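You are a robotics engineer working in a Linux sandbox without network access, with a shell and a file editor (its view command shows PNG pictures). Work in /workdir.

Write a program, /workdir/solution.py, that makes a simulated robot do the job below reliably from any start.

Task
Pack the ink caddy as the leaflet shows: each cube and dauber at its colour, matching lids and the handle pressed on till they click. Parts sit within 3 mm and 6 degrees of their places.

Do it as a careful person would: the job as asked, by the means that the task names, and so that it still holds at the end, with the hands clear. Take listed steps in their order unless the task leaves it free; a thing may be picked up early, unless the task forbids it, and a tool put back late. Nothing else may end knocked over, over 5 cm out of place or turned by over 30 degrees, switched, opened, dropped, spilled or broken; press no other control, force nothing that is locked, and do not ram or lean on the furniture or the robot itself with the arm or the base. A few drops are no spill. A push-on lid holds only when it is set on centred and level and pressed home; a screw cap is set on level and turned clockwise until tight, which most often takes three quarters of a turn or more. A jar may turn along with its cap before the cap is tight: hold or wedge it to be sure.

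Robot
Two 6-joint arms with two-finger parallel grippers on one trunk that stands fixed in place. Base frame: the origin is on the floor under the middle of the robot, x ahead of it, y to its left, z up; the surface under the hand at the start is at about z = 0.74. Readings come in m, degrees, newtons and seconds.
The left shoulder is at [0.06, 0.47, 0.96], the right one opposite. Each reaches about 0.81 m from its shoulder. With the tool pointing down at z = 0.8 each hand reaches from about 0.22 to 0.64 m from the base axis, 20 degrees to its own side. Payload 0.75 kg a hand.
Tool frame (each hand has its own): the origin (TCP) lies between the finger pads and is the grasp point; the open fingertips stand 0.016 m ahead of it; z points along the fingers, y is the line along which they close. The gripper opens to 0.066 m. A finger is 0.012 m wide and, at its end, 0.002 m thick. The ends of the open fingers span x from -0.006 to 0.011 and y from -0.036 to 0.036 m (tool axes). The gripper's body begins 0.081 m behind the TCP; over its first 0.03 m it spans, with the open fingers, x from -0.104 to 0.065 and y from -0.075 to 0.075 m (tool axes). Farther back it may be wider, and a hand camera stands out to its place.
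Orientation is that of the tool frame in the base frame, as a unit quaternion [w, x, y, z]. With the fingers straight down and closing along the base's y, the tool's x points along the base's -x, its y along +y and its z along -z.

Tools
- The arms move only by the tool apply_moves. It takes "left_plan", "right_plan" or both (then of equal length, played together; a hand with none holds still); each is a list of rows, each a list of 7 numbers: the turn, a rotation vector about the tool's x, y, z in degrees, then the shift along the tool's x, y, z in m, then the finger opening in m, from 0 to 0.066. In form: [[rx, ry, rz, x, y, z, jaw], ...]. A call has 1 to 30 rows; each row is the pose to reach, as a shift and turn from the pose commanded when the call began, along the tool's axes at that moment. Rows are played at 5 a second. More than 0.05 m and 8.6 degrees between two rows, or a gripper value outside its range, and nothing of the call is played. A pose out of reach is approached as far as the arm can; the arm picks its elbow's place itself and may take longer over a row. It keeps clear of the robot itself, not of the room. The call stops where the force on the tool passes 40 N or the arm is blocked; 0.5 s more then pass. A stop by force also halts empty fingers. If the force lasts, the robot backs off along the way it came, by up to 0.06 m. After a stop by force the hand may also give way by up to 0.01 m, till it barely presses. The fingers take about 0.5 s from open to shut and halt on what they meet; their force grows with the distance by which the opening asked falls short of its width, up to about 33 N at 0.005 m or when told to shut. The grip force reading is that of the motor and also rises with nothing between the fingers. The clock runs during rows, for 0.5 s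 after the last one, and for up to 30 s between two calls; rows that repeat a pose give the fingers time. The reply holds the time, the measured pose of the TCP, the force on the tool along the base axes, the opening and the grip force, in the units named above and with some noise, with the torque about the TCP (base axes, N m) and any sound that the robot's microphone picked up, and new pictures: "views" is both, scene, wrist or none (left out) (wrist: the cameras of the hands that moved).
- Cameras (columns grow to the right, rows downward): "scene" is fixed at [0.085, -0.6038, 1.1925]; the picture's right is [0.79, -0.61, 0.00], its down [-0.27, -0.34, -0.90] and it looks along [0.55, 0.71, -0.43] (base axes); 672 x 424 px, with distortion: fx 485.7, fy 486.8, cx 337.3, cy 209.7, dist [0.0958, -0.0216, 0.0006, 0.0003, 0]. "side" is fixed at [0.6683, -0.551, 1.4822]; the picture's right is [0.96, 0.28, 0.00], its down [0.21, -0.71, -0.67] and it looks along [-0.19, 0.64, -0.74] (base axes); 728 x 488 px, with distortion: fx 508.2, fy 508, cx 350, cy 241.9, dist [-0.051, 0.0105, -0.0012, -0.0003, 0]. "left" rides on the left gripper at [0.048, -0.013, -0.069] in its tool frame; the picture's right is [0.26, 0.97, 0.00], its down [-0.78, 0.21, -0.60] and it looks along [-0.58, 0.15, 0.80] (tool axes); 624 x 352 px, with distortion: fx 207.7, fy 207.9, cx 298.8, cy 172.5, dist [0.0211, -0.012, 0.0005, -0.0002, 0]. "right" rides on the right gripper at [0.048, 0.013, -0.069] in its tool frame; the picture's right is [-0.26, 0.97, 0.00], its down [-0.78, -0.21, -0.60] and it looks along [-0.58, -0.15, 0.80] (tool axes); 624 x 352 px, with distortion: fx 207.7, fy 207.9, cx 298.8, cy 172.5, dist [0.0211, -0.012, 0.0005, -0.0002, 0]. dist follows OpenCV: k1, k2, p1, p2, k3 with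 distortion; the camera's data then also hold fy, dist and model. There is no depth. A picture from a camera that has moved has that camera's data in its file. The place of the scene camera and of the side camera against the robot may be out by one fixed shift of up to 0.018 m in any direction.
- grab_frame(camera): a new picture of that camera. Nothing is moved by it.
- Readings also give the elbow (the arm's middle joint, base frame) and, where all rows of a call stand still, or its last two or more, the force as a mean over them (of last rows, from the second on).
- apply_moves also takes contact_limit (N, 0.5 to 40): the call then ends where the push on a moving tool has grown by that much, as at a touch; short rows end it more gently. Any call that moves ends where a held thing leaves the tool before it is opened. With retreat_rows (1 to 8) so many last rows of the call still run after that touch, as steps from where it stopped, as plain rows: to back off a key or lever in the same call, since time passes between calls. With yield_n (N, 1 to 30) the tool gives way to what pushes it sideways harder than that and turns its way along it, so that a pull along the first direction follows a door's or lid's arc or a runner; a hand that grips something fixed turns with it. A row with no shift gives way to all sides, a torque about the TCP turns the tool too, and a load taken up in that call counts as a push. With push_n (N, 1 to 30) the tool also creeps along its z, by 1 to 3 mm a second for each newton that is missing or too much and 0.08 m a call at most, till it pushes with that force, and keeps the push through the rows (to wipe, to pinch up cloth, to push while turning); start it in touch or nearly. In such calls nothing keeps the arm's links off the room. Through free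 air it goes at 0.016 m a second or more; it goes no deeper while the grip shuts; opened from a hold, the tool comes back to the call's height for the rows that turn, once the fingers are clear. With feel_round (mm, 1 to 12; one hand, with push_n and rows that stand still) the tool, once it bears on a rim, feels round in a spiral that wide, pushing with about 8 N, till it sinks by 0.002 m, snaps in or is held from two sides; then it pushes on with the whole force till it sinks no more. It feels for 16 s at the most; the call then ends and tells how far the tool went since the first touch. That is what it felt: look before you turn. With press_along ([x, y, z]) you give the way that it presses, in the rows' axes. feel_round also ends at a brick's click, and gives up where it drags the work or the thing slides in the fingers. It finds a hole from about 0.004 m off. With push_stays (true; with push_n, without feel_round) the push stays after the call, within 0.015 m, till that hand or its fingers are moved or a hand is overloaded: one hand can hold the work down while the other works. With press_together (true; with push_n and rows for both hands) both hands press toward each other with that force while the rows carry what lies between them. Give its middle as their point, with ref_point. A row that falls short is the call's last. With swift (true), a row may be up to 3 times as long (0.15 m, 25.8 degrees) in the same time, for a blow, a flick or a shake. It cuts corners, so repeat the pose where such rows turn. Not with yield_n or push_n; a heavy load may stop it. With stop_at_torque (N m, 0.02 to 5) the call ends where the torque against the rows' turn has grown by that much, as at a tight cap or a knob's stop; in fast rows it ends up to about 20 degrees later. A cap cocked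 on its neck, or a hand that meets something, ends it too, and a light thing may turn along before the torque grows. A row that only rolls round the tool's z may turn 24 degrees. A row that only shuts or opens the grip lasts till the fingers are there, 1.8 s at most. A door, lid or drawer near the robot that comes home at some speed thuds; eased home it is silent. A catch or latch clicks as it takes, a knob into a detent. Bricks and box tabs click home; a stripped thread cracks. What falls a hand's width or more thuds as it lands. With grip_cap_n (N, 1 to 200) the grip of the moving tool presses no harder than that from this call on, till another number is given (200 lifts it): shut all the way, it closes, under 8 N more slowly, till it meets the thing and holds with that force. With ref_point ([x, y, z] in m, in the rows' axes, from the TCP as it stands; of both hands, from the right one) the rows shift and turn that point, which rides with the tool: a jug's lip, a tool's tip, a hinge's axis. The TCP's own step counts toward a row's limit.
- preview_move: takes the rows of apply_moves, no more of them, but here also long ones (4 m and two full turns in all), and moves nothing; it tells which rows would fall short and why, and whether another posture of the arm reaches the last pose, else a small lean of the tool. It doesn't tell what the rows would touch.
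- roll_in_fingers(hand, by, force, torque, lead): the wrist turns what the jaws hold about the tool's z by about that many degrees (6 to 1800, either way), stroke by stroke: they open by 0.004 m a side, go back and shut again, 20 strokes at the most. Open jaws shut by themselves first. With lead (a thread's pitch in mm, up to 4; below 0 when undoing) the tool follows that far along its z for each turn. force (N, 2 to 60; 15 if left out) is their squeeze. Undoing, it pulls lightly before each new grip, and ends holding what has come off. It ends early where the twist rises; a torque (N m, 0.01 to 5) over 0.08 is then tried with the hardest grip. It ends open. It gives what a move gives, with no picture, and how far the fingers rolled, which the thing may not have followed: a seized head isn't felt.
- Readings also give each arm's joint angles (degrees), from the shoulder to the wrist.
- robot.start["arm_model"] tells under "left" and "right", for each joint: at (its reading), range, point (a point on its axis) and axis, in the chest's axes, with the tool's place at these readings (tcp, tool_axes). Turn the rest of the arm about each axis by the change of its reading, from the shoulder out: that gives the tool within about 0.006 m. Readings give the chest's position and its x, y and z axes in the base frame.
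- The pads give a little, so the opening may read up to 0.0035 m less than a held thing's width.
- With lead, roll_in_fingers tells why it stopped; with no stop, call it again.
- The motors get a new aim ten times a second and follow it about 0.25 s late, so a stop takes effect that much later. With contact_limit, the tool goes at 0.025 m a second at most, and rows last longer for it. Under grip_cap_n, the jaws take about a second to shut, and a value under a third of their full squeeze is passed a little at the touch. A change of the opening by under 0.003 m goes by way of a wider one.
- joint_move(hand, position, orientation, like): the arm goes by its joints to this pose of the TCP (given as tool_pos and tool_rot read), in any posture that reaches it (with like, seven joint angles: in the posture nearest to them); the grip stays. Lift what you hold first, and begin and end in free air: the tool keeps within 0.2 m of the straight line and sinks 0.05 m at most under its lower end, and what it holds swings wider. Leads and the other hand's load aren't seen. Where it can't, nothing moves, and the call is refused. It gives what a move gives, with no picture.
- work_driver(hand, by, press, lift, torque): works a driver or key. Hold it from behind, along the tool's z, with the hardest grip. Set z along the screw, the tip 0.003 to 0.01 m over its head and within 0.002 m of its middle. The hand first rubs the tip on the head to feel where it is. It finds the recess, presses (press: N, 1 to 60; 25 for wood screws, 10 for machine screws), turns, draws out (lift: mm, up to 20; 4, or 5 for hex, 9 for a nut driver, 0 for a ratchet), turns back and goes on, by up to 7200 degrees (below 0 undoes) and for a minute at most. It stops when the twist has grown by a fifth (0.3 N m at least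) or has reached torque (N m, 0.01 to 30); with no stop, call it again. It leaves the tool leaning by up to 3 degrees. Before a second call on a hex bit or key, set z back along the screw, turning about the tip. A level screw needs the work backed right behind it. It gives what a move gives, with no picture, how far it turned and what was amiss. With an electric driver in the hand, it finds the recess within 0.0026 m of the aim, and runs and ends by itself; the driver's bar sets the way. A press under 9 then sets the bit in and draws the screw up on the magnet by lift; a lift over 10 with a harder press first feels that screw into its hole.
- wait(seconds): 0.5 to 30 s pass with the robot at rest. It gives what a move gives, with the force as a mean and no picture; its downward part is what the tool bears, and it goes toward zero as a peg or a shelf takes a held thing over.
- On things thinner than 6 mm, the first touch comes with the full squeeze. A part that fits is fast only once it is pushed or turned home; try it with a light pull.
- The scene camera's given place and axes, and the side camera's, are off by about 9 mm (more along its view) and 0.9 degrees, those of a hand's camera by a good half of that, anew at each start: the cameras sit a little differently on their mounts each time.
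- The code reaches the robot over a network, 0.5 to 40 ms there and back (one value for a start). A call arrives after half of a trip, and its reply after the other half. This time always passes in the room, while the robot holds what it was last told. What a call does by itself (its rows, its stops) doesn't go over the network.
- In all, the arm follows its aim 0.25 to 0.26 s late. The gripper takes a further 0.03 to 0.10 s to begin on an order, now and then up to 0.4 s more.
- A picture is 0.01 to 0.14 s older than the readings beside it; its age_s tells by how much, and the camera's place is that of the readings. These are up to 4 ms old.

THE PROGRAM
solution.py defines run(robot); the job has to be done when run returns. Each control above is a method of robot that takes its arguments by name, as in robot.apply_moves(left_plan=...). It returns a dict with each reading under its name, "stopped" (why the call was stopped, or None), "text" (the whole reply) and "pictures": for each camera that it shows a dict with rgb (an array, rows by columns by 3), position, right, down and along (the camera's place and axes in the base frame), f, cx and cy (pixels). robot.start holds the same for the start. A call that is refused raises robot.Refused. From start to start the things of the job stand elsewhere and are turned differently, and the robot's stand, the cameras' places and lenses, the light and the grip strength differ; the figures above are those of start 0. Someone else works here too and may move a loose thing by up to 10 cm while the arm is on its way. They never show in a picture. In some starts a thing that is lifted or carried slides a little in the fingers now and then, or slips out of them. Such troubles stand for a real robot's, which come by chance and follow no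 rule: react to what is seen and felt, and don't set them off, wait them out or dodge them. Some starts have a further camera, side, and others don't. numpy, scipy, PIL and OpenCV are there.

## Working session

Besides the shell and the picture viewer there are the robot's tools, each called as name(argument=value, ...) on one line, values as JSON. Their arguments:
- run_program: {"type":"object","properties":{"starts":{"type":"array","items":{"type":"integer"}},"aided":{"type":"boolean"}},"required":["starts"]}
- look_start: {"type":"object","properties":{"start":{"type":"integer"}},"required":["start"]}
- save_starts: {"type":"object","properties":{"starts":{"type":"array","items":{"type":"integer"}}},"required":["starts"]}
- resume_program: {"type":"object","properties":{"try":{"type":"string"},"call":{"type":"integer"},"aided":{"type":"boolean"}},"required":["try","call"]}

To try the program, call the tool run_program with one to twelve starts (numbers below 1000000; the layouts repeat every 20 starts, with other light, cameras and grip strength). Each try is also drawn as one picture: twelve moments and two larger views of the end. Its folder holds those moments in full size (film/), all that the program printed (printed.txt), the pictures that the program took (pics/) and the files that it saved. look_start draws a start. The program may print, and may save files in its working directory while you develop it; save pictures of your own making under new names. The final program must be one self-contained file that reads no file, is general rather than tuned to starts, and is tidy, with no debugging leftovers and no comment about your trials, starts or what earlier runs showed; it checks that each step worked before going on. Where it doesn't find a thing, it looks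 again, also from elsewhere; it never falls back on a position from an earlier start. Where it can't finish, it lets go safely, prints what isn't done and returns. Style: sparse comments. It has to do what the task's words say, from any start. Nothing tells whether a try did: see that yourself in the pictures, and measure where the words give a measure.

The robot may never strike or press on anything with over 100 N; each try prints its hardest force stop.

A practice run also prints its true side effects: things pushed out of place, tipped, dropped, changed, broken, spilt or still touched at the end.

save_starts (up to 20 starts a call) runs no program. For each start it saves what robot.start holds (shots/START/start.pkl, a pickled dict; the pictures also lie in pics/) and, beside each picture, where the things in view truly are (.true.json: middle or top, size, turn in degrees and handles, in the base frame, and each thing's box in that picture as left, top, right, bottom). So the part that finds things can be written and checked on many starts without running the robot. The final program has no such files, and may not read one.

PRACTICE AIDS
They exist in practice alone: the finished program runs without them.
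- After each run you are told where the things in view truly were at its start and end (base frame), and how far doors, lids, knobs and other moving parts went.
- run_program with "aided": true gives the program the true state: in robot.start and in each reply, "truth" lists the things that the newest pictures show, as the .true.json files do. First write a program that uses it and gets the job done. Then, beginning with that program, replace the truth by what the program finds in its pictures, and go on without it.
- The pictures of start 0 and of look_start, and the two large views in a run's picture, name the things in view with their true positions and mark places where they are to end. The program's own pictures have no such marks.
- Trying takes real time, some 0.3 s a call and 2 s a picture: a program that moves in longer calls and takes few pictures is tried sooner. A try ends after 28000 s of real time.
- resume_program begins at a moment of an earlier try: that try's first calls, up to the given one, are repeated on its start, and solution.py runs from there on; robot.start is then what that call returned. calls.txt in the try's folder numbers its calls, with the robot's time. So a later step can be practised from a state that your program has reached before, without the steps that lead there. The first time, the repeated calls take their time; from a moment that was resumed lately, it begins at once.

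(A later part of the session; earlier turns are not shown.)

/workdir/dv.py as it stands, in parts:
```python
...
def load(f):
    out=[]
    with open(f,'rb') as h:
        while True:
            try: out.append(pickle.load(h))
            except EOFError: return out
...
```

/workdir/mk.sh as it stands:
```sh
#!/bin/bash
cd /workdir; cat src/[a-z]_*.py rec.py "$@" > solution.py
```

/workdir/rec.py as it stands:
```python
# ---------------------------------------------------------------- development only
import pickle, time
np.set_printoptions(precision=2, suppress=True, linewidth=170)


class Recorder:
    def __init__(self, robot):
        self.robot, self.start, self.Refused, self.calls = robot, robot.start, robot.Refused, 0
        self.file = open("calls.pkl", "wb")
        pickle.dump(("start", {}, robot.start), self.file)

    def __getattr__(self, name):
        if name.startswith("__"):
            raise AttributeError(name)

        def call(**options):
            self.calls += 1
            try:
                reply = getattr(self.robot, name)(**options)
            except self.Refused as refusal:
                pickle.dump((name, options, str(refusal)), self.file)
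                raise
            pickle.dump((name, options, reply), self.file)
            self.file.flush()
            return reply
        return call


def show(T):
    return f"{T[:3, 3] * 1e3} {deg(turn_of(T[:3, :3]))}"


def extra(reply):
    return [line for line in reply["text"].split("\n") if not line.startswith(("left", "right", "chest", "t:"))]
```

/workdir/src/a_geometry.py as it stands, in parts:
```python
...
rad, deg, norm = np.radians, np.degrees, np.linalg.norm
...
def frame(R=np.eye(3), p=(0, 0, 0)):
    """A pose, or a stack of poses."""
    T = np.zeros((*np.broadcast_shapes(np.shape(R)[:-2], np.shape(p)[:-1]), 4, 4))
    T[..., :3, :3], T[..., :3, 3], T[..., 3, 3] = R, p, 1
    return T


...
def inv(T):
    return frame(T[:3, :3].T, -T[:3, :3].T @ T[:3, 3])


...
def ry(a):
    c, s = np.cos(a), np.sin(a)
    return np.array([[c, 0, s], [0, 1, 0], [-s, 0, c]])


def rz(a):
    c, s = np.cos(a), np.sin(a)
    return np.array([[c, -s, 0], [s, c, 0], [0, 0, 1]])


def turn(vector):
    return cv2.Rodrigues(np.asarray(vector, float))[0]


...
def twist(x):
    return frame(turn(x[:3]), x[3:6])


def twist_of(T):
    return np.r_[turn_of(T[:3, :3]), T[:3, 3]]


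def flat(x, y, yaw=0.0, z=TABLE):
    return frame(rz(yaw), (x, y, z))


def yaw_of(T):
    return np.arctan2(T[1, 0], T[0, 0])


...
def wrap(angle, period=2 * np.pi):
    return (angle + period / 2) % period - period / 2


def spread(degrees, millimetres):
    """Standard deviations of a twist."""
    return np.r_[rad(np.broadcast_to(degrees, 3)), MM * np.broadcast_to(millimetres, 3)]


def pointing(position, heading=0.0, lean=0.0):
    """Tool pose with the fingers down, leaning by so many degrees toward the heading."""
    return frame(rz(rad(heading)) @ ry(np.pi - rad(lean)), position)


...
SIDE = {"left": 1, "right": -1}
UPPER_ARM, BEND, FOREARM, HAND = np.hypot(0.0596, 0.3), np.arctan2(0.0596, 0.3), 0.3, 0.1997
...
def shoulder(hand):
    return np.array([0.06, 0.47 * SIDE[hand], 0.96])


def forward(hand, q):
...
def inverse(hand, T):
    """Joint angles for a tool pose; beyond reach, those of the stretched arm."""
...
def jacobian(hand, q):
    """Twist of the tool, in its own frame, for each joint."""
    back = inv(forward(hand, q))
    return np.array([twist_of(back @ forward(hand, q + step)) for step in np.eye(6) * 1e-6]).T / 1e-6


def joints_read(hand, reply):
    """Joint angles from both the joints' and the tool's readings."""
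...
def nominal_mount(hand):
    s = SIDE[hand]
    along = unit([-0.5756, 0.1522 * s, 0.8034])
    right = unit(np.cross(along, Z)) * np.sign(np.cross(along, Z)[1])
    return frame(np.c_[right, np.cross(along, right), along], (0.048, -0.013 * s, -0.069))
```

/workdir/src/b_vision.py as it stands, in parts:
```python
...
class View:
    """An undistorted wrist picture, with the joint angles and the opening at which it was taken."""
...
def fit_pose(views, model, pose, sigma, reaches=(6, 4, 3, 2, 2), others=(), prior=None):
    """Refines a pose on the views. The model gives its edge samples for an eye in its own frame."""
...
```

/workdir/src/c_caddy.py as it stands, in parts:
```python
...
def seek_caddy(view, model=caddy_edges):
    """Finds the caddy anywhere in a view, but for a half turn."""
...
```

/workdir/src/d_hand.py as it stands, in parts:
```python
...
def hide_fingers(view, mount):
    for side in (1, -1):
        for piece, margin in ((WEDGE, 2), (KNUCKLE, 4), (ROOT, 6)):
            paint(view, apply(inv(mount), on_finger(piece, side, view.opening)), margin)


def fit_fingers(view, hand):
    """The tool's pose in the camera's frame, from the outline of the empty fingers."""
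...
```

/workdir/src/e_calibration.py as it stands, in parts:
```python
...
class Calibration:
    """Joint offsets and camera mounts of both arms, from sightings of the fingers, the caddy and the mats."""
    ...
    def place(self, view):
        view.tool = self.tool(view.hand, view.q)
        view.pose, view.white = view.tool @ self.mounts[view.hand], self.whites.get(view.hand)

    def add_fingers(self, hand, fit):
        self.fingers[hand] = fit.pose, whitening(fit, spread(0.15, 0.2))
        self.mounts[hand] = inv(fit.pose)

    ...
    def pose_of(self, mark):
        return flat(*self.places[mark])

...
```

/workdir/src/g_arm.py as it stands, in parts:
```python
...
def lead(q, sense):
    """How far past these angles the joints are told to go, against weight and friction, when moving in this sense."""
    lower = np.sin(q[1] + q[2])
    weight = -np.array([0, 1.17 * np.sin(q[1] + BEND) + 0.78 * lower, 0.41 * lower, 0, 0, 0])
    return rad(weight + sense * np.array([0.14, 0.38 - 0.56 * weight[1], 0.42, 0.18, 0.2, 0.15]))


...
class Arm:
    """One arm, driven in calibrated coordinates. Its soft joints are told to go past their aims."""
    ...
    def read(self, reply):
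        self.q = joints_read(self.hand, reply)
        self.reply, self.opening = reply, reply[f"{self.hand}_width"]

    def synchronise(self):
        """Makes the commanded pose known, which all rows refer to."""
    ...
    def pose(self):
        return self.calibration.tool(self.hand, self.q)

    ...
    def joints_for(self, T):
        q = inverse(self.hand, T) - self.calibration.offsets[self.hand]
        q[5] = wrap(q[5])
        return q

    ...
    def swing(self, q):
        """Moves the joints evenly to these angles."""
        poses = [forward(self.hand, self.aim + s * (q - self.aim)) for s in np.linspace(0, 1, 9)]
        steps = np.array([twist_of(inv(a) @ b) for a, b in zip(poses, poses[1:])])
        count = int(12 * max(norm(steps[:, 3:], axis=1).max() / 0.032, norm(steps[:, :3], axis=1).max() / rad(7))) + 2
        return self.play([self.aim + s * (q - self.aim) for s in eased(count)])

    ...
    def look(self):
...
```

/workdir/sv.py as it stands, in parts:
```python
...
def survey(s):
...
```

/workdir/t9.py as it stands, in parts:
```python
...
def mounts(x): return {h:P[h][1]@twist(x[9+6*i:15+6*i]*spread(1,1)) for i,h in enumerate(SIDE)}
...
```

View /workdir/v/a.png

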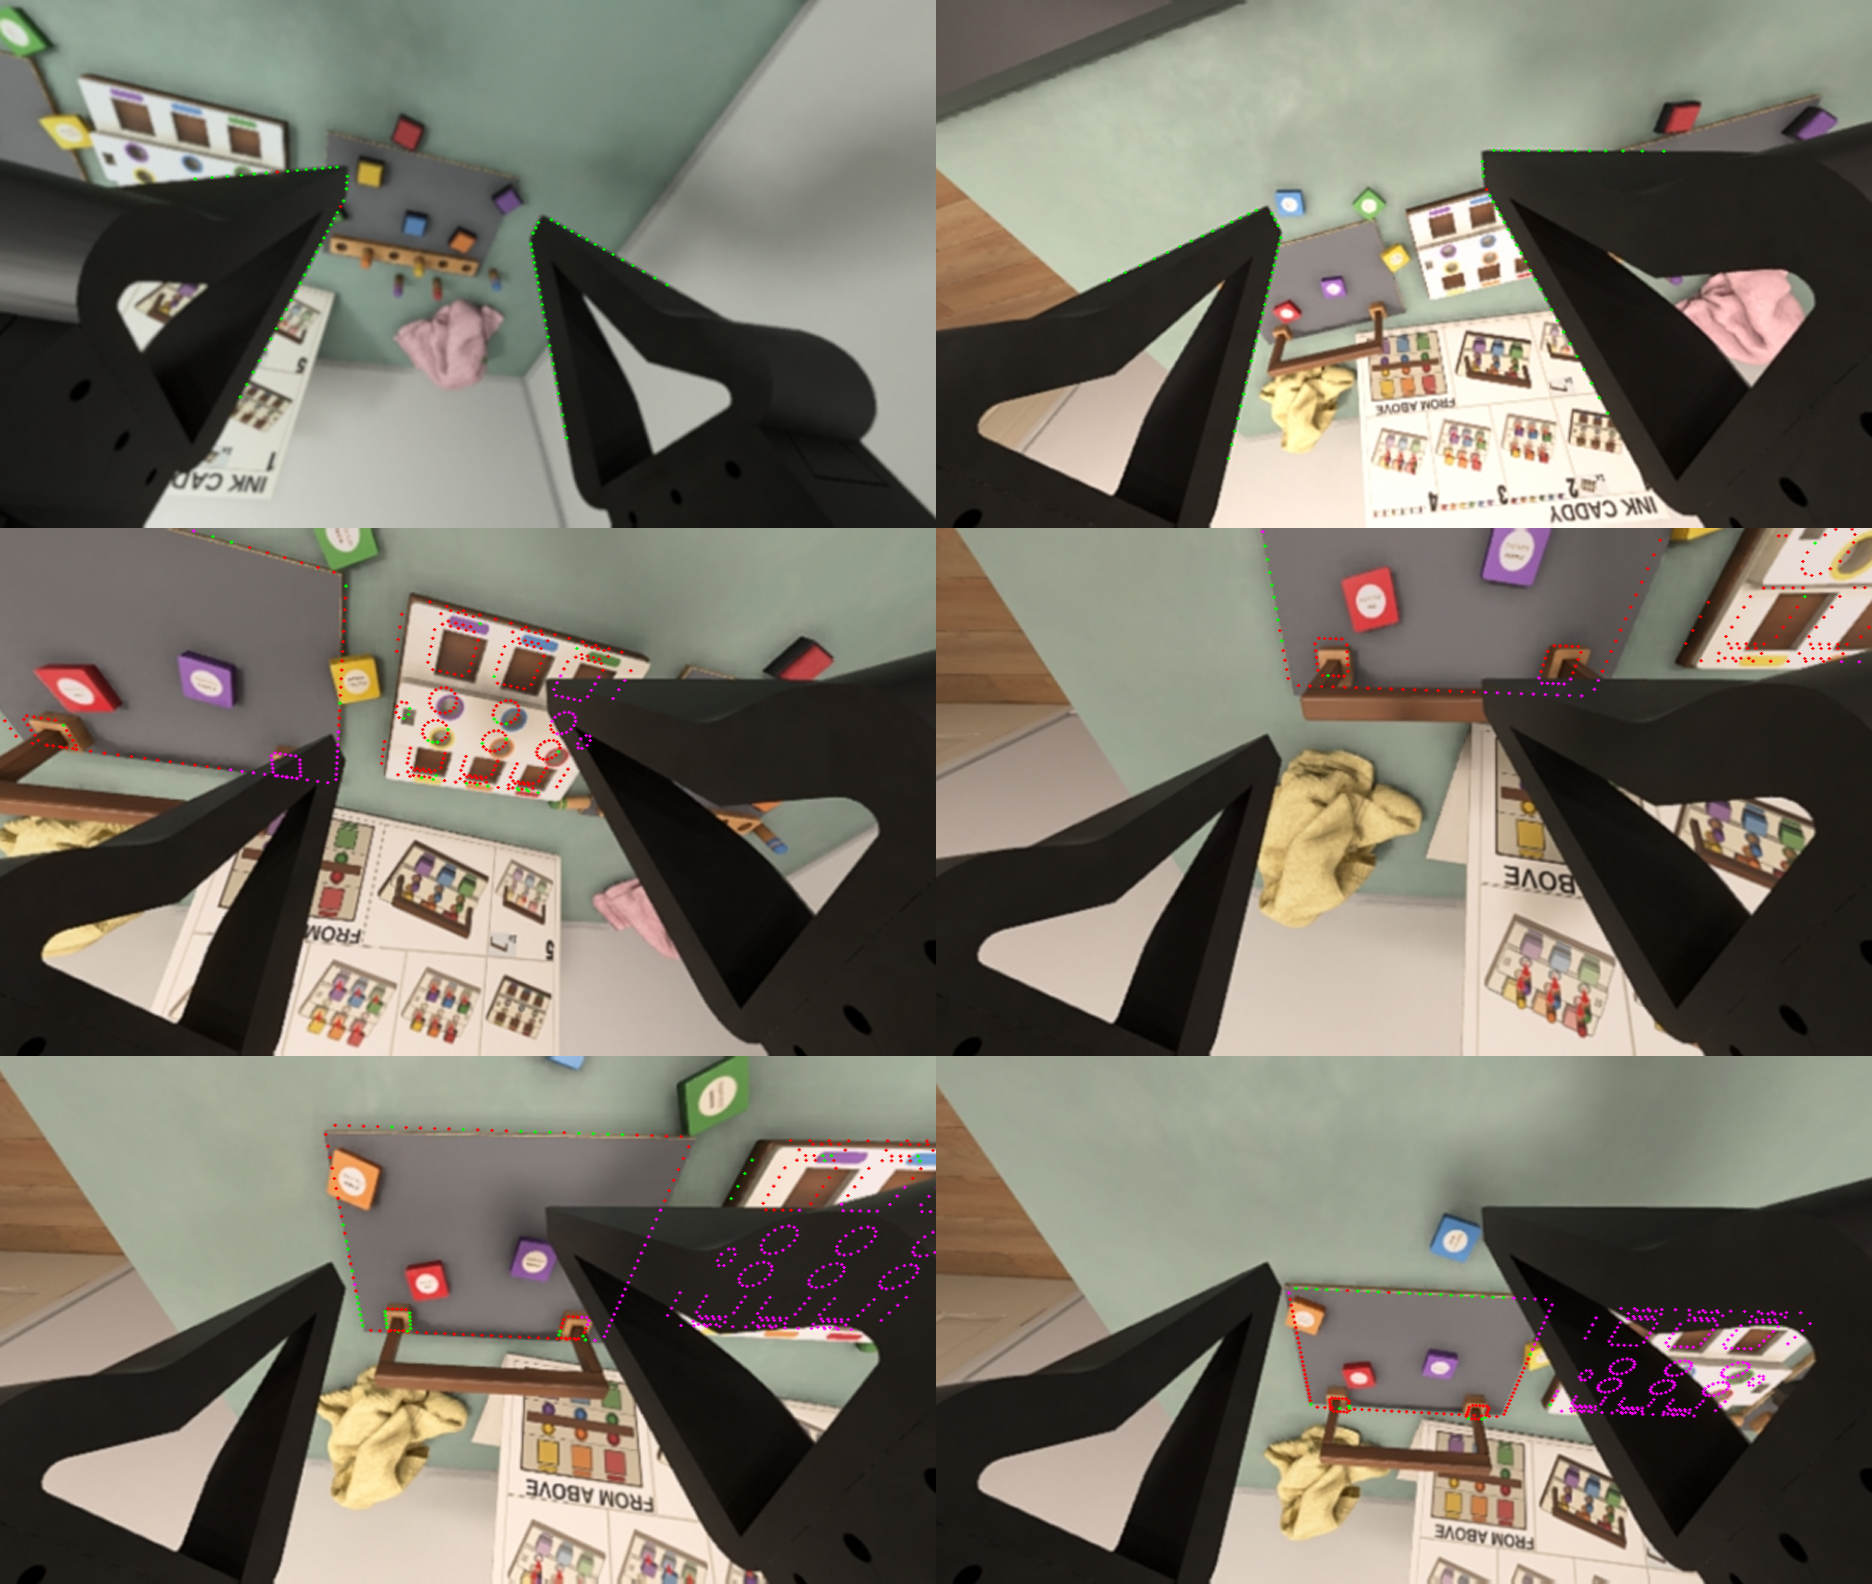

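```bash
cd /workdir && cat > u14.py <<'EOF'
exec(open('sv.py').read())
for s in (37,23):
    old,caddy,views,tr,calls=survey(s)
    pics=[(r,r['pictures'][o['camera']]) for n,o,r in calls if n=='grab_frame']
    for v,(r,p) in zip(views,pics):
        T=forward(v.hand,v.q)@nominal_mount(v.hand)
        print(v.hand,deg(v.q).round(1),(np.array(p['position'])-T[:3,3])*1e3,deg(norm(np.array(p['along'])-T[:3,2])).round(2),p.get('age_s'))
print(r.keys())
EOF
python u14.py; grep -n "" runs/020_start37/calls.txt | head -12 | cut -c1-200
```

```text
right [49.  46.4 42.6 -1.7 86.2 18.9] [ 0.39 -0.63  0.52] 0.17 0.121
right [47.4 66.2 18.   0.7 83.5 -7.9] [ 0.22 -0.27  0.39] 0.14 0.114
right [24.4 49.2 36.3 -6.  98.   8.8] [ 0.22 -0.52  0.32] 0.15 0.094
right [31.2 22.4 84.6 -5.6 76.4 15.6] [ 0.61 -0.54  0.54] 0.12 0.097
right [ 43.8   3.5 111.7  -6.   68.5  28.4] [ 0.25 -0.57  0.43] 0.15 0.114
left [46.2 37.8 58.2 -1.7 79.5 16.5] [-1.15 -0.47  1.62] 0.11 0.104
left [ 37.8  36.9  72.4   9.1  55.9 -18.9] [-1.03 -0.45  1.6 ] 0.15 0.113
left [16.4 43.3 50.2  3.4 81.1  1.3] [-0.85 -0.05  1.55] 0.16 0.1
left [  1.7  32.   70.2   5.4  72.2 -13.5] [-1.19 -0.07  1.75] 0.12 0.116
left [18.2 16.  93.8  3.5 69.2  3.2] [-0.85 -0.19  1.73] 0.18 0.099
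left [ 27.2  -6.6 123.1   4.1  62.8  12.6] [-1.15 -0.38  1.49] 0.21 0.093
right [49.1 46.  43.2 -1.8 85.9 19.4] [ 0.24 -0.58  0.22] 0.09 0.121
right [46.8 50.7 47.1  4.6 66.1 -8.5] [ 0.21 -0.3   0.21] 0.14 0.138
right [24.2 46.7 38.3  2.1 92.9 13.6] [ 0.18 -0.6   0.31] 0.09 0.122
right [31.3 19.8 88.2  1.8 71.3 20.8] [-0.11 -0.74  0.62] 0.09 0.139
right [ 43.8   0.3 115.9   2.3  62.8  33.4] [ 0.34 -0.78  0.59] 0.06 0.113
left [46.5 37.5 59.  -1.9 79.  16.9] [-1.02  0.41  1.62] 0.08 0.109
left [ 41.6  35.7  74.7   2.6  56.5 -14. ] [-0.99  0.24  1.42] 0.06 0.127
left [17.4 43.2 50.8 -2.2 83.1  4.1] [-0.99  0.71  1.38] 0.09 0.135
left [  3.2  32.3  69.3  -0.8  75.4 -10.2] [-1.15  0.38  1.68] 0.09 0.109
left [19.2 16.1 93.6 -1.9 72.   5.8] [-0.81  0.52  1.4 ] 0.12 0.135
left [ 28.4  -5.9 123.   -1.9  65.2  15.3] [-1.2   0.25  1.56] 0.1 0.129
dict_keys(['stopped', 'text', 'taken', 'truth', 'pictures'])
1:1 0.9 s joint_move
2:2 1.6 s joint_move
3:3 4.0 s apply_moves
4:4 6.9 s apply_moves
5:5 6.9 s grab_frame
6:6 9.8 s apply_moves
7:7 9.9 s grab_frame
8:8 14.6 s apply_moves
9:9 14.6 s grab_frame
10:10 17.2 s apply_moves
11:11 17.2 s grab_frame
12:12 19.6 s apply_moves
```

```bash
cd /workdir && cat > u15.py <<'EOF'
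exec(open('sv.py').read())
def fk(h,q,e):
    s=-SIDE[h]; q=q+e['off']+e['gain']*(q-Q0)
    lower=np.sin(q[1]+q[2]); q=q+e['flex']*np.array([0,np.sin(q[1]+BEND)+.66*lower-1.2,lower-.9,0,0,0])
    waist=turn(np.r_[e['btilt'],0])@rz(s*q[0]); fore=waist@ry(q[1]+q[2]); R=fore@rz(s*q[3])@ry(q[4])@rz(s*q[5])
    return frame(R,shoulder(h)+e['base']+waist@ry(q[1]+BEND)[:,2]*(UPPER_ARM+e['len'][0])+fore[:,2]*(FOREARM+e['len'][1])+R[:,2]*(HAND+e['len'][2]))@frame(turn(e['tool'][:3]),e['tool'][3:])
Q0=rad([30,30,70,0,75,0])
SZ=dict(off=6,gain=6,flex=6,btilt=2,base=3,len=3,tool=6)
def solve(cal,sig):
    keys=list(sig); n=sum(SZ[k] for k in keys); marks=list(cal.places)
    S=np.concatenate([np.broadcast_to(sig[k],SZ[k]) for k in keys])
    def unpack(x):
        E={};M={}
        for i,h in enumerate(SIDE):
            y=x[i*(n+6):(i+1)*(n+6)]; e={k:np.zeros(v) for k,v in SZ.items()}; j=0
            for k in keys: e[k]=y[j:j+SZ[k]]*S[j:j+SZ[k]]; j+=SZ[k]
            E[h]=e; M[h]=(twist(y[n:]*.001)@inv(cal.fingers[h][0]),y)
        P={m:cal.places[m]+.003*x[2*(n+6)+3*i:][:3] for i,m in enumerate(marks)}
        return E,M,P
    def res(x,raw=False):
        E,M,P=unpack(x)
        r=[twist_of(inv(fk(h,q,E[h])@M[h][0]@seen)@flat(*P[m])) for h,q,seen,w,m in cal.sightings]
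        if raw: return np.array(r)*[57,57,57,1e3,1e3,1e3]
        return np.concatenate([s[3]@a for s,a in zip(cal.sightings,r)]+[np.r_[M[h][1][:n],cal.fingers[h][1]@M[h][1][n:]*.001] for h in SIDE])
    r=least_squares(res,np.zeros(2*(n+6)+3*len(marks)),ftol=1e-3,max_nfev=8)
    return r.cost+.5*np.linalg.slogdet(r.jac.T@r.jac)[1],res(r.x,True),unpack(r.x)
base=dict(off=rad([1.5,.8,.8,3,2,3]))
V={'base':base,'loose':dict(off=rad([2,2,2,3,3,3])),'tight':dict(off=rad([1.5,.4,.4,3,2,3])),'gain':dict(base,gain=.02),'flex':dict(base,flex=rad(2)),'btilt':dict(base,btilt=rad(.5)),'bshift':dict(base,base=.004),'len':dict(base,len=.003),'hand':dict(base,len=[0,0,.006]),'toolshift':dict(base,tool=spread(0,4)),'toolturn':dict(base,tool=spread(1,0))}
if __name__=='__main__':
  cals=[]
  for s in (37,23,30,28,32,36,20,39):
    c=Calibration(); c.__dict__.update(pickle.load(open(f'v/world{s}.pkl','rb'))[0]); cals.append(c)
  for k in sys.argv[1:]:
    o=[solve(c,V[k]) for c in cals]; print(k,np.array([a[0] for a in o]).round(0),np.sqrt((np.vstack([a[1] for a in o])**2).mean(0)),flush=True)
EOF
export OMP_NUM_THREADS=1 OPENBLAS_NUM_THREADS=1; python u15.py base loose tight gain flex btilt & python u15.py bshift len hand toolshift toolturn; wait
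```

```text
base [372. 120. 105. 122. 136. 118.  83. 118.] [0.3  0.4  0.21 1.   1.2  1.26]
bshift [349. 123.  95. 119. 130. 116.  83. 112.] [0.3  0.42 0.19 0.86 1.11 1.23]
loose [374. 123. 108. 124. 139. 122.  87. 120.] [0.31 0.4  0.21 1.   1.21 1.26]
len [298. 117. 103. 108. 117. 111.  84. 121.] [0.28 0.4  0.21 0.89 0.94 1.16]
tight [374. 122. 106. 126. 139. 116.  82. 118.] [0.29 0.39 0.21 1.   1.19 1.28]
hand [321. 122. 102. 119. 120. 117.  82. 120.] [0.3  0.42 0.21 0.88 1.09 1.23]
gain [202. 122. 106. 115. 116. 115.  91. 120.] [0.28 0.38 0.24 0.69 0.65 1.02]
toolshift [302. 115.  97. 114. 109. 108.  83. 112.] [0.28 0.38 0.21 0.8  0.89 1.1 ]
flex [227. 124. 108. 117. 129. 115.  86. 122.] [0.31 0.42 0.2  0.83 1.   0.97]
toolturn [328. 125. 109. 125. 136. 119.  87. 122.] [0.29 0.4  0.21 1.04 1.14 1.2 ]
btilt [354. 117. 102. 113. 113. 101.  78. 112.] [0.3  0.36 0.2  0.88 1.02 1.14]
```

```bash
cd /workdir && cat > u16.py <<'EOF'
exec(open('u15.py').read().replace("__name__=='__main__'","False"))
np.set_printoptions(linewidth=200)
for s in (37,23,32,36):
  c=Calibration(); c.__dict__.update(pickle.load(open(f'v/world{s}.pkl','rb'))[0]); S=list(c.sightings)
  keep=[x for x in S if deg(x[1][2])>25]; c.sightings=keep
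  cost,r,(E,M,P)=solve(c,dict(base,btilt=rad(.5),tool=spread(0,3)))
  print(s,round(cost),len(S)-len(keep),np.sqrt((r**2).mean(0)))
  for h,q,seen,w,m in S:
    if deg(q[2])<=25:
        T=fk(h,q,E[h]); want=flat(*P[m])@inv(seen)@inv(M[h][0]); d=twist_of(inv(T)@want); print('  ',h,m,deg(q).round(),d*[57,57,57,1e3,1e3,1e3],deg(np.linalg.solve(jacobian(h,q),d)))
EOF
python u16.py; python - <<'EOF'
import pickle
r=pickle.load(open('/workdir/shots/0/start.pkl','rb')); print(r['arm_model']['right']['range'])
EOF
```

```text
37 88 2 [0.29 0.38 0.16 0.73 0.33 0.6 ]
   right caddy [47. 66. 18.  1. 84. -8.] [  0.45  -1.97   0.28 -10.5    2.74  -9.09] [ 0.45  3.08 -7.99 -0.28  2.89  0.81]
   right left [47. 66. 18.  1. 84. -8.] [  0.45  -1.54   0.38 -11.92   3.43 -11.14] [  0.55   7.09 -16.52  -0.36   7.82   1.07]
23 115 0 [0.3  0.38 0.21 0.66 1.18 0.64]
32 104 0 [0.3  0.33 0.2  0.51 0.51 0.38]
36 101 0 [0.34 0.44 0.3  0.46 0.7  0.78]
[[-175.0, 175.0], [-104.0, 70.0], [0.0, 0.0], [2.0, 178.0], [-175.0, 175.0], [-105.0, 126.0], [-175.0, 175.0]]
```

```bash
cd /workdir && cat > u17.py <<'EOF'
exec(open('sv.py').read())
old,caddy,views,tr,calls=survey(37)
for k in (4,6,8):
    n,o,r=calls[k]; print(n,len(o['right_plan']),[l for l in r['text'].split('\n') if not l.startswith(('left','chest'))])
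print(np.array(calls[6][1]['right_plan'])[-3:])
print([ (s,round(min(deg(v.q[2]) for v in survey(s)[2]))) for s in range(20,40)])
EOF
python u17.py
```

```text
apply_moves 12 ['t: 6.9', 'right_tool_pos: [0.4416, -0.04, 0.9303]', 'right_tool_rot: [0.043, -0.259, 0.965, 0.011]', 'right_contact_force: [-8.2, -8.7, -2.0]', 'right_torque: [-0.05, 0.0, 0.01]', 'right_width: 0.0659', 'right_finger_force: 0.1', 'right_joint angles: [49.0, 46.3, 0.0, 42.6, -1.7, 86.2, 18.9]', 'right_elbow: [0.2284, -0.2747, 1.1244]', "right joints allow a turn about the tool's z of: [150.0, -190.0]"]
apply_moves 8 ['t: 9.8', 'right_tool_pos: [0.4909, 0.0021, 0.8611]', 'right_tool_rot: [0.098, -0.461, 0.881, 0.042]', 'right_contact_force: [1.8, 3.5, 1.1]', 'right_torque: [-0.18, 0.1, 0.01]', 'right_width: 0.0659', 'right_finger_force: 0.1', 'right_joint angles: [47.4, 66.2, 0.0, 18.0, 0.7, 83.5, -7.9]', 'right_elbow: [0.2617, -0.2496, 1.0245]', "right joints allow a turn about the tool's z of: [180.0, -160.0]"]
apply_moves 16 ['t: 14.6', 'right_tool_pos: [0.572, -0.2605, 0.9367]', 'right_tool_rot: [-0.013, -0.129, 0.99, -0.059]', 'right_contact_force: [11.8, 5.8, 0.5]', 'right_torque: [0.05, -0.15, 0.0]', 'right_width: 0.0659', 'right_finger_force: 0.0', 'right_joint angles: [24.4, 49.2, 0.0, 36.3, -6.0, 98.0, 8.8]', 'right_elbow: [0.3012, -0.361, 1.1122]', "right joints allow a turn about the tool's z of: [160.0, -180.0]"]
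[[ -2.8   -6.65 -23.56  -0.05   0.01   0.07   0.07]
 [ -2.85  -7.08 -24.94  -0.06   0.01   0.07   0.07]
 [ -2.85  -7.08 -24.94  -0.06   0.01   0.07   0.07]]
[(20, 22), (21, 19), (22, 36), (23, 38), (24, 16), (25, 39), (26, 39), (27, 15), (28, 40), (29, 40), (30, 39), (31, 39), (32, 34), (33, 39), (34, 40), (35, 39), (36, 38), (37, 18), (38, 39), (39, 39)]
```

```bash
cd /workdir && cat > u17.py <<'EOF'
exec(open('sv.py').read())
for s in (37,27,24):
  old,caddy,views,tr,calls=survey(s); t=0
  for n,o,r in calls:
    if n=='joint_move' and o['hand']=='right':
        w,x,y,z=o['orientation']; C=frame(Rotation.from_quat([x,y,z,w]).as_matrix(),o['position'])
    if n=='apply_moves' and 'right_plan' in o:
        rows=o['right_plan']; qs=[deg(inverse('right',C@twist(np.r_[rad(a[:3]),a[3:6]]))) for a in rows]
        a=rows[-1]; C=C@twist(np.r_[rad(a[:3]),a[3:6]]); q=joints_read('right',r); c=inverse('right',C)
        print(s,len(rows),round(r['t']-t-len(rows)*.2,1),deg(q).round(1),deg(c-lead(q,0)-q),np.array(qs)[:,2].round() if deg(q[2])<25 else '')
    if 't' in r: t=r['t']
EOF
python u17.py
```

```text
37 12 0.5 [49.  46.4 42.6 -1.7 86.2 18.9] [-0.04  1.08  0.17 -0.12 -0.43  0.07] 
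37 8 1.3 [47.4 66.2 18.   0.7 83.5 -7.9] [-0.09  0.71  0.2  -0.1   0.17 -0.01] [41. 37. 33. 27. 23. 19. 18. 18.]
37 16 1.6 [24.4 49.2 36.3 -6.  98.   8.8] [-0.21 -1.17  0.58 -0.06  0.02  0.2 ] 
37 10 0.6 [31.2 22.4 84.6 -5.6 76.4 15.6] [ 0.13 -0.77  0.44 -0.02 -0.36  0.29] 
37 9 0.6 [ 43.8   3.5 111.7  -6.   68.5  28.4] [ 0.15 -0.9   0.53 -0.1  -0.37  0.13] 
37 11 0.5 [ 14.6 -10.1 116.1  -5.6  77.4  13.8] [-0.16 -0.58  0.44  0.06  0.06  0.06] 
27 12 0.5 [49.  45.9 43.3 -1.7 86.1 18.9] [-0.01  1.55 -0.45 -0.11 -0.28  0.07] 
27 8 1.6 [48.6 67.2 14.8 -2.  84.8 -6.3] [-0.16  2.6  -2.39  0.17  0.75 -0.38] [41. 36. 30. 23. 17. 12. 12. 12.]
27 16 0.9 [24.2 47.9 37.6 -3.2 95.6  5.9] [-0.05 -0.79 -0.32 -0.04  0.38  0.28] 
27 10 0.6 [31.2 21.3 85.9 -3.4 74.1 13.1] [ 0.19 -1.29  0.64  0.1  -0.26  0.12] 
27 9 0.6 [ 43.8   0.9 114.3  -2.9  65.9  25.7] [ 0.21 -0.83  0.5   0.03 -0.16  0.15] 
27 11 0.7 [ 14.4 -12.4 118.9  -3.4  74.8  11.1] [ 0.03 -0.8   0.45 -0.03  0.27  0.14] 
24 12 0.6 [49.2 46.  43.5 -1.8 85.8 19.4] [-0.25  1.42 -0.69 -0.04  0.01 -0.38] 
24 8 1.4 [47.2 66.5 16.4 -0.6 80.5 -8.1] [-0.33  1.03  0.47  0.27 -0.34 -0.4 ] [41. 37. 32. 27. 22. 18. 16. 16.]
24 16 0.9 [24.  45.9 41.2 -2.3 91.3  7.9] [ 0.04 -1.09  0.28 -0.13  0.27  0.49] 
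24 10 0.7 [31.2 19.3 89.4 -2.6 69.9 15.5] [ 0.18 -0.9   0.14  0.14 -0.08  0.16] 
24 9 0.5 [ 44.    0.3 116.3  -2.1  62.3  28.2] [-0.07 -1.05  0.41  0.16 -0.19 -0.01] 
24 11 0.6 [ 14.3 -13.  120.3  -2.4  71.3  13.4] [-0.01 -1.1   0.72 -0.05  0.14  0.1 ] 
```

```bash
cd /workdir && cat > exp11.py <<'EOF'
def run(robot):
    robot = Recorder(robot)
    cal = Calibration()
    L, R = Arm(robot, "left", cal), Arm(robot, "right", cal)
    for a in (L, R):
        cal.add_fingers(a.hand, fit_fingers(View(robot.start["pictures"][a.hand], a.hand, a.q, a.opening), a.hand))
        a.synchronise()
    L.swing(L.joints_for(pointing((.33, .4, .98))))
    P = [pointing((.44, -.04, .93), 30, 5)]
    steps = [0, .01, .03, .06, .1, .06, .03, .01, 0]
    P += [pointing((.49 - d * .7, .005 - d * .7, .865), 55, 15) for d in steps]
    P += [pointing((.49, .005, .865), 55, l) for l in (20, 30, 20, 15)]
    P += [pointing((.44, -.04, z), 30, 15) for z in (.86, .9, .96, .9, .86)]
    for T in P:
        R.swing(R.joints_for(T)); R.look()
EOF
./mk.sh exp11.py
```

```text
(no output)
```

run_program(starts=[37], aided=true)

```text
start 37: the program ran to its end; ended at 34 s after 41 calls; force stops 0; side effects: none; picture: runs/021_start37/film.png
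truly, at the start (base frame, m): weighted ink caddy middle [0.518, 0.055, 0.756], turned -90.0 degrees; red ink cube middle [0.412, 0.296, 0.75], turned 168.0 degrees; red dauber middle [0.65, 0.393, 0.764], turned -87.0 degrees; orange ink cube middle [0.547, 0.407, 0.759], turned -16.0 degrees; orange dauber middle [0.598, 0.27, 0.773], turned -90.0 degrees; yellow ink cube middle [0.47, 0.258, 0.759], turned -90.0 degrees; yellow dauber middle [0.598, 0.35, 0.773], turned -90.0 degrees; green ink cube middle [0.541, 0.212, 0.759], turned -58.0 degrees; green dauber middle [0.608, 0.175, 0.748], turned -169.0 degrees; blue ink cube middle [0.534, 0.33, 0.759], turned -90.0 degrees; blue dauber middle [0.61, 0.484, 0.764], turned 116.0 degrees; purple ink cube middle [0.466, 0.45, 0.759], turned -38.0 degrees; purple dauber middle [0.656, 0.327, 0.764], turned 170.0 degrees; red lid middle [0.553, -0.277, 0.754], turned 102.0 degrees; orange lid middle [0.466, -0.33, 0.754], turned 67.0 degrees; yellow lid middle [0.504, -0.078, 0.751], turned -75.0 degrees
truly, at the end (base frame, m): weighted ink caddy middle [0.518, 0.055, 0.756], turned -90.0 degrees; red ink cube middle [0.412, 0.296, 0.75], turned 168.0 degrees; red dauber middle [0.65, 0.393, 0.764], turned -87.0 degrees; orange ink cube middle [0.547, 0.407, 0.759], turned -16.0 degrees; orange dauber middle [0.598, 0.27, 0.773], turned -90.0 degrees; yellow ink cube middle [0.47, 0.258, 0.759], turned -90.0 degrees; yellow dauber middle [0.598, 0.35, 0.773], turned -90.0 degrees; green ink cube middle [0.541, 0.212, 0.759], turned -58.0 degrees; green dauber middle [0.608, 0.175, 0.748], turned -169.0 degrees; blue ink cube middle [0.534, 0.33, 0.759], turned -90.0 degrees; blue dauber middle [0.61, 0.484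, 0.764], turned 116.0 degrees; purple ink cube middle [0.466, 0.45, 0.759], turned -38.0 degrees; purple dauber middle [0.656, 0.327, 0.764], turned 170.0 degrees; red lid middle [0.553, -0.277, 0.754], turned 102.0 degrees; orange lid middle [0.466, -0.33, 0.754], turned 67.0 degrees; yellow lid middle [0.504, -0.078, 0.751], turned -75.0 degrees
```

```bash
cd /workdir && cat > u18.py <<'EOF'
exec(open('u15.py').read().replace("__name__=='__main__'","False"))
np.set_printoptions(linewidth=200)
calls=load('runs/021_start37/calls.pkl'); c=Calibration(); c.__dict__.update(pickle.load(open(f'v/world37.pkl','rb'))[0])
cad=c.pose_of('caddy'); c.sightings=[s for s in c.sightings if s[0]=='left' or deg(s[1][2])>25]; c.solve(); cad=c.pose_of('caddy')
for n,o,r in calls:
    if n=='apply_moves': last=r
    if n=='grab_frame':
        v=View(r['pictures']['right'],'right',joints_read('right',last),.066); c.place(v); hide_fingers(v,c.mounts['right'])
        f=seek_caddy(v)
        if abs(wrap(yaw_of(f.pose)-yaw_of(cad)))>1.5: f=fit_pose([v],caddy_edges,f.pose@frame(rz(np.pi)),spread(4,15),(2,2))
        d=twist_of(inv(v.tool)@cad@inv(f.pose)@v.tool); J=jacobian('right',v.q)/spread(.15,.5)[:,None]
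        print(deg(v.q).round(1),round(f.share,2),d*[57,57,57,1e3,1e3,1e3],deg(np.linalg.solve(J.T@J+np.eye(6)/rad(1)**2,J.T@(d/spread(.15,.5)))),last['right_contact_force'])
EOF
python u18.py
```

```text
[49.  46.2 42.8 -1.8 86.3 19.2] 0.86 [ 0.46 -0.55  0.24  1.22  2.08  2.16] [ 0.44 -0.34  1.07 -0.63 -0.98  0.73] [-7.5, -7.5, -1.0]
[47.3 60.9 28.4  2.1 75.9 -7.9] 0.95 [ 0.43 -0.1   0.22  0.68  2.46  1.65] [ 0.36 -0.21  0.74 -0.49 -0.57  0.66] [-8.1, -9.1, 0.3]
[47.3 54.3 40.7  2.1 69.7 -8.4] 0.94 [ 0.31 -0.12  0.1   0.41  2.26  1.38] [ 0.31 -0.14  0.56 -0.37 -0.53  0.51] [9.8, 10.3, 0.1]
[47.3 48.6 52.3  2.6 64.4 -8.5] 0.93 [ 0.27 -0.22  0.02  0.72  2.12  1.29] [ 0.29 -0.24  0.74 -0.31 -0.71  0.4 ] [8.3, 9.0, -1.1]
[47.4 41.  66.3  2.2 57.6 -8.4] 0.91 [ 0.3  -0.19 -0.1   1.59  2.64  1.29] [ 0.36 -0.3   0.91 -0.38 -0.79  0.42] [5.3, 4.4, -2.5]
[47.8 33.7 79.6  2.1 52.1 -8.4] 0.88 [ 0.35 -0.14 -0.04  1.97  2.48  0.7 ] [ 0.38 -0.34  0.86 -0.47 -0.68  0.58] [6.0, 5.6, -2.0]
[47.5 41.9 65.   2.4 58.6 -8.6] 0.92 [ 0.3  -0.17 -0.1   1.39  2.37  1.66] [ 0.33 -0.22  0.81 -0.37 -0.76  0.38] [-6.2, -6.6, -0.9]
[47.3 48.8 51.8  2.1 64.7 -8.3] 0.92 [ 0.37 -0.13  0.01  1.    2.46  1.64] [ 0.36 -0.21  0.76 -0.45 -0.68  0.51] [-7.6, -8.1, -1.4]
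[47.2 55.4 39.1  2.  70.8 -8.3] 0.95 [ 0.37 -0.12  0.15  0.31  2.6   1.44] [ 0.36 -0.14  0.56 -0.44 -0.54  0.61] [-8.9, -9.5, -1.3]
[47.2 59.6 31.1  2.4 74.2 -8.1] 0.95 [ 0.43 -0.19  0.21  0.36  2.39  1.45] [ 0.36 -0.23  0.73 -0.48 -0.65  0.65] [-8.2, -9.9, -1.3]
[47.  52.8 44.7  3.1 62.5 -9.1] 0.94 [ 0.32 -0.17  0.06  0.39  2.37  0.92] [ 0.33 -0.2   0.6  -0.42 -0.58  0.53] [9.2, 10.6, -0.9]
[ 46.7  45.3  62.3   5.7  42.9 -11.6] 0.94 [ 0.07 -0.12 -0.08  1.64  3.01  0.26] [ 0.3  -0.33  0.85 -0.2  -0.63  0.29] [8.4, 8.1, -2.0]
[47.  53.5 44.1  3.1 62.8 -9.1] 0.95 [ 0.29 -0.15  0.07  0.66  2.39  1.28] [ 0.32 -0.2   0.67 -0.38 -0.62  0.51] [-8.2, -9.4, -0.1]
[47.2 59.4 31.4  2.  74.2 -8.3] 0.94 [ 0.35 -0.1   0.18  0.33  2.26  1.58] [ 0.32 -0.12  0.53 -0.41 -0.5   0.58] [-4.5, -5.4, 0.8]
[50.3 40.7 67.3 -6.  58.1 23. ] 0.9 [ 0.17 -0.34 -0.13  2.08  2.16  0.59] [ 0.38 -0.24  0.71 -0.45 -0.62  0.5 ] [7.3, 7.3, -1.9]
[50.4 38.2 64.2 -5.6 63.4 22.1] 0.89 [ 0.11 -0.39 -0.13  2.28  1.87  1.01] [ 0.34 -0.34  0.96 -0.38 -0.83  0.41] [0.2, 0.1, -3.8]
[50.4 36.  56.7 -5.2 73.  21.1] 0.87 [ 0.25 -0.57  0.04  2.18  1.7   1.21] [ 0.39 -0.5   1.27 -0.55 -1.07  0.63] [0.5, -0.2, -3.2]
[50.4 38.5 64.4 -6.1 63.5 22.5] 0.9 [ 0.11 -0.46 -0.07  2.29  1.78  1.46] [ 0.34 -0.33  1.04 -0.41 -0.97  0.49] [0.6, 0.1, 1.8]
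[50.3 41.1 67.5 -6.3 57.7 23.3] 0.89 [ 0.04 -0.32 -0.19  1.99  2.25  0.88] [ 0.34 -0.2   0.69 -0.3  -0.68  0.33] [1.0, 2.2, 2.2]
```

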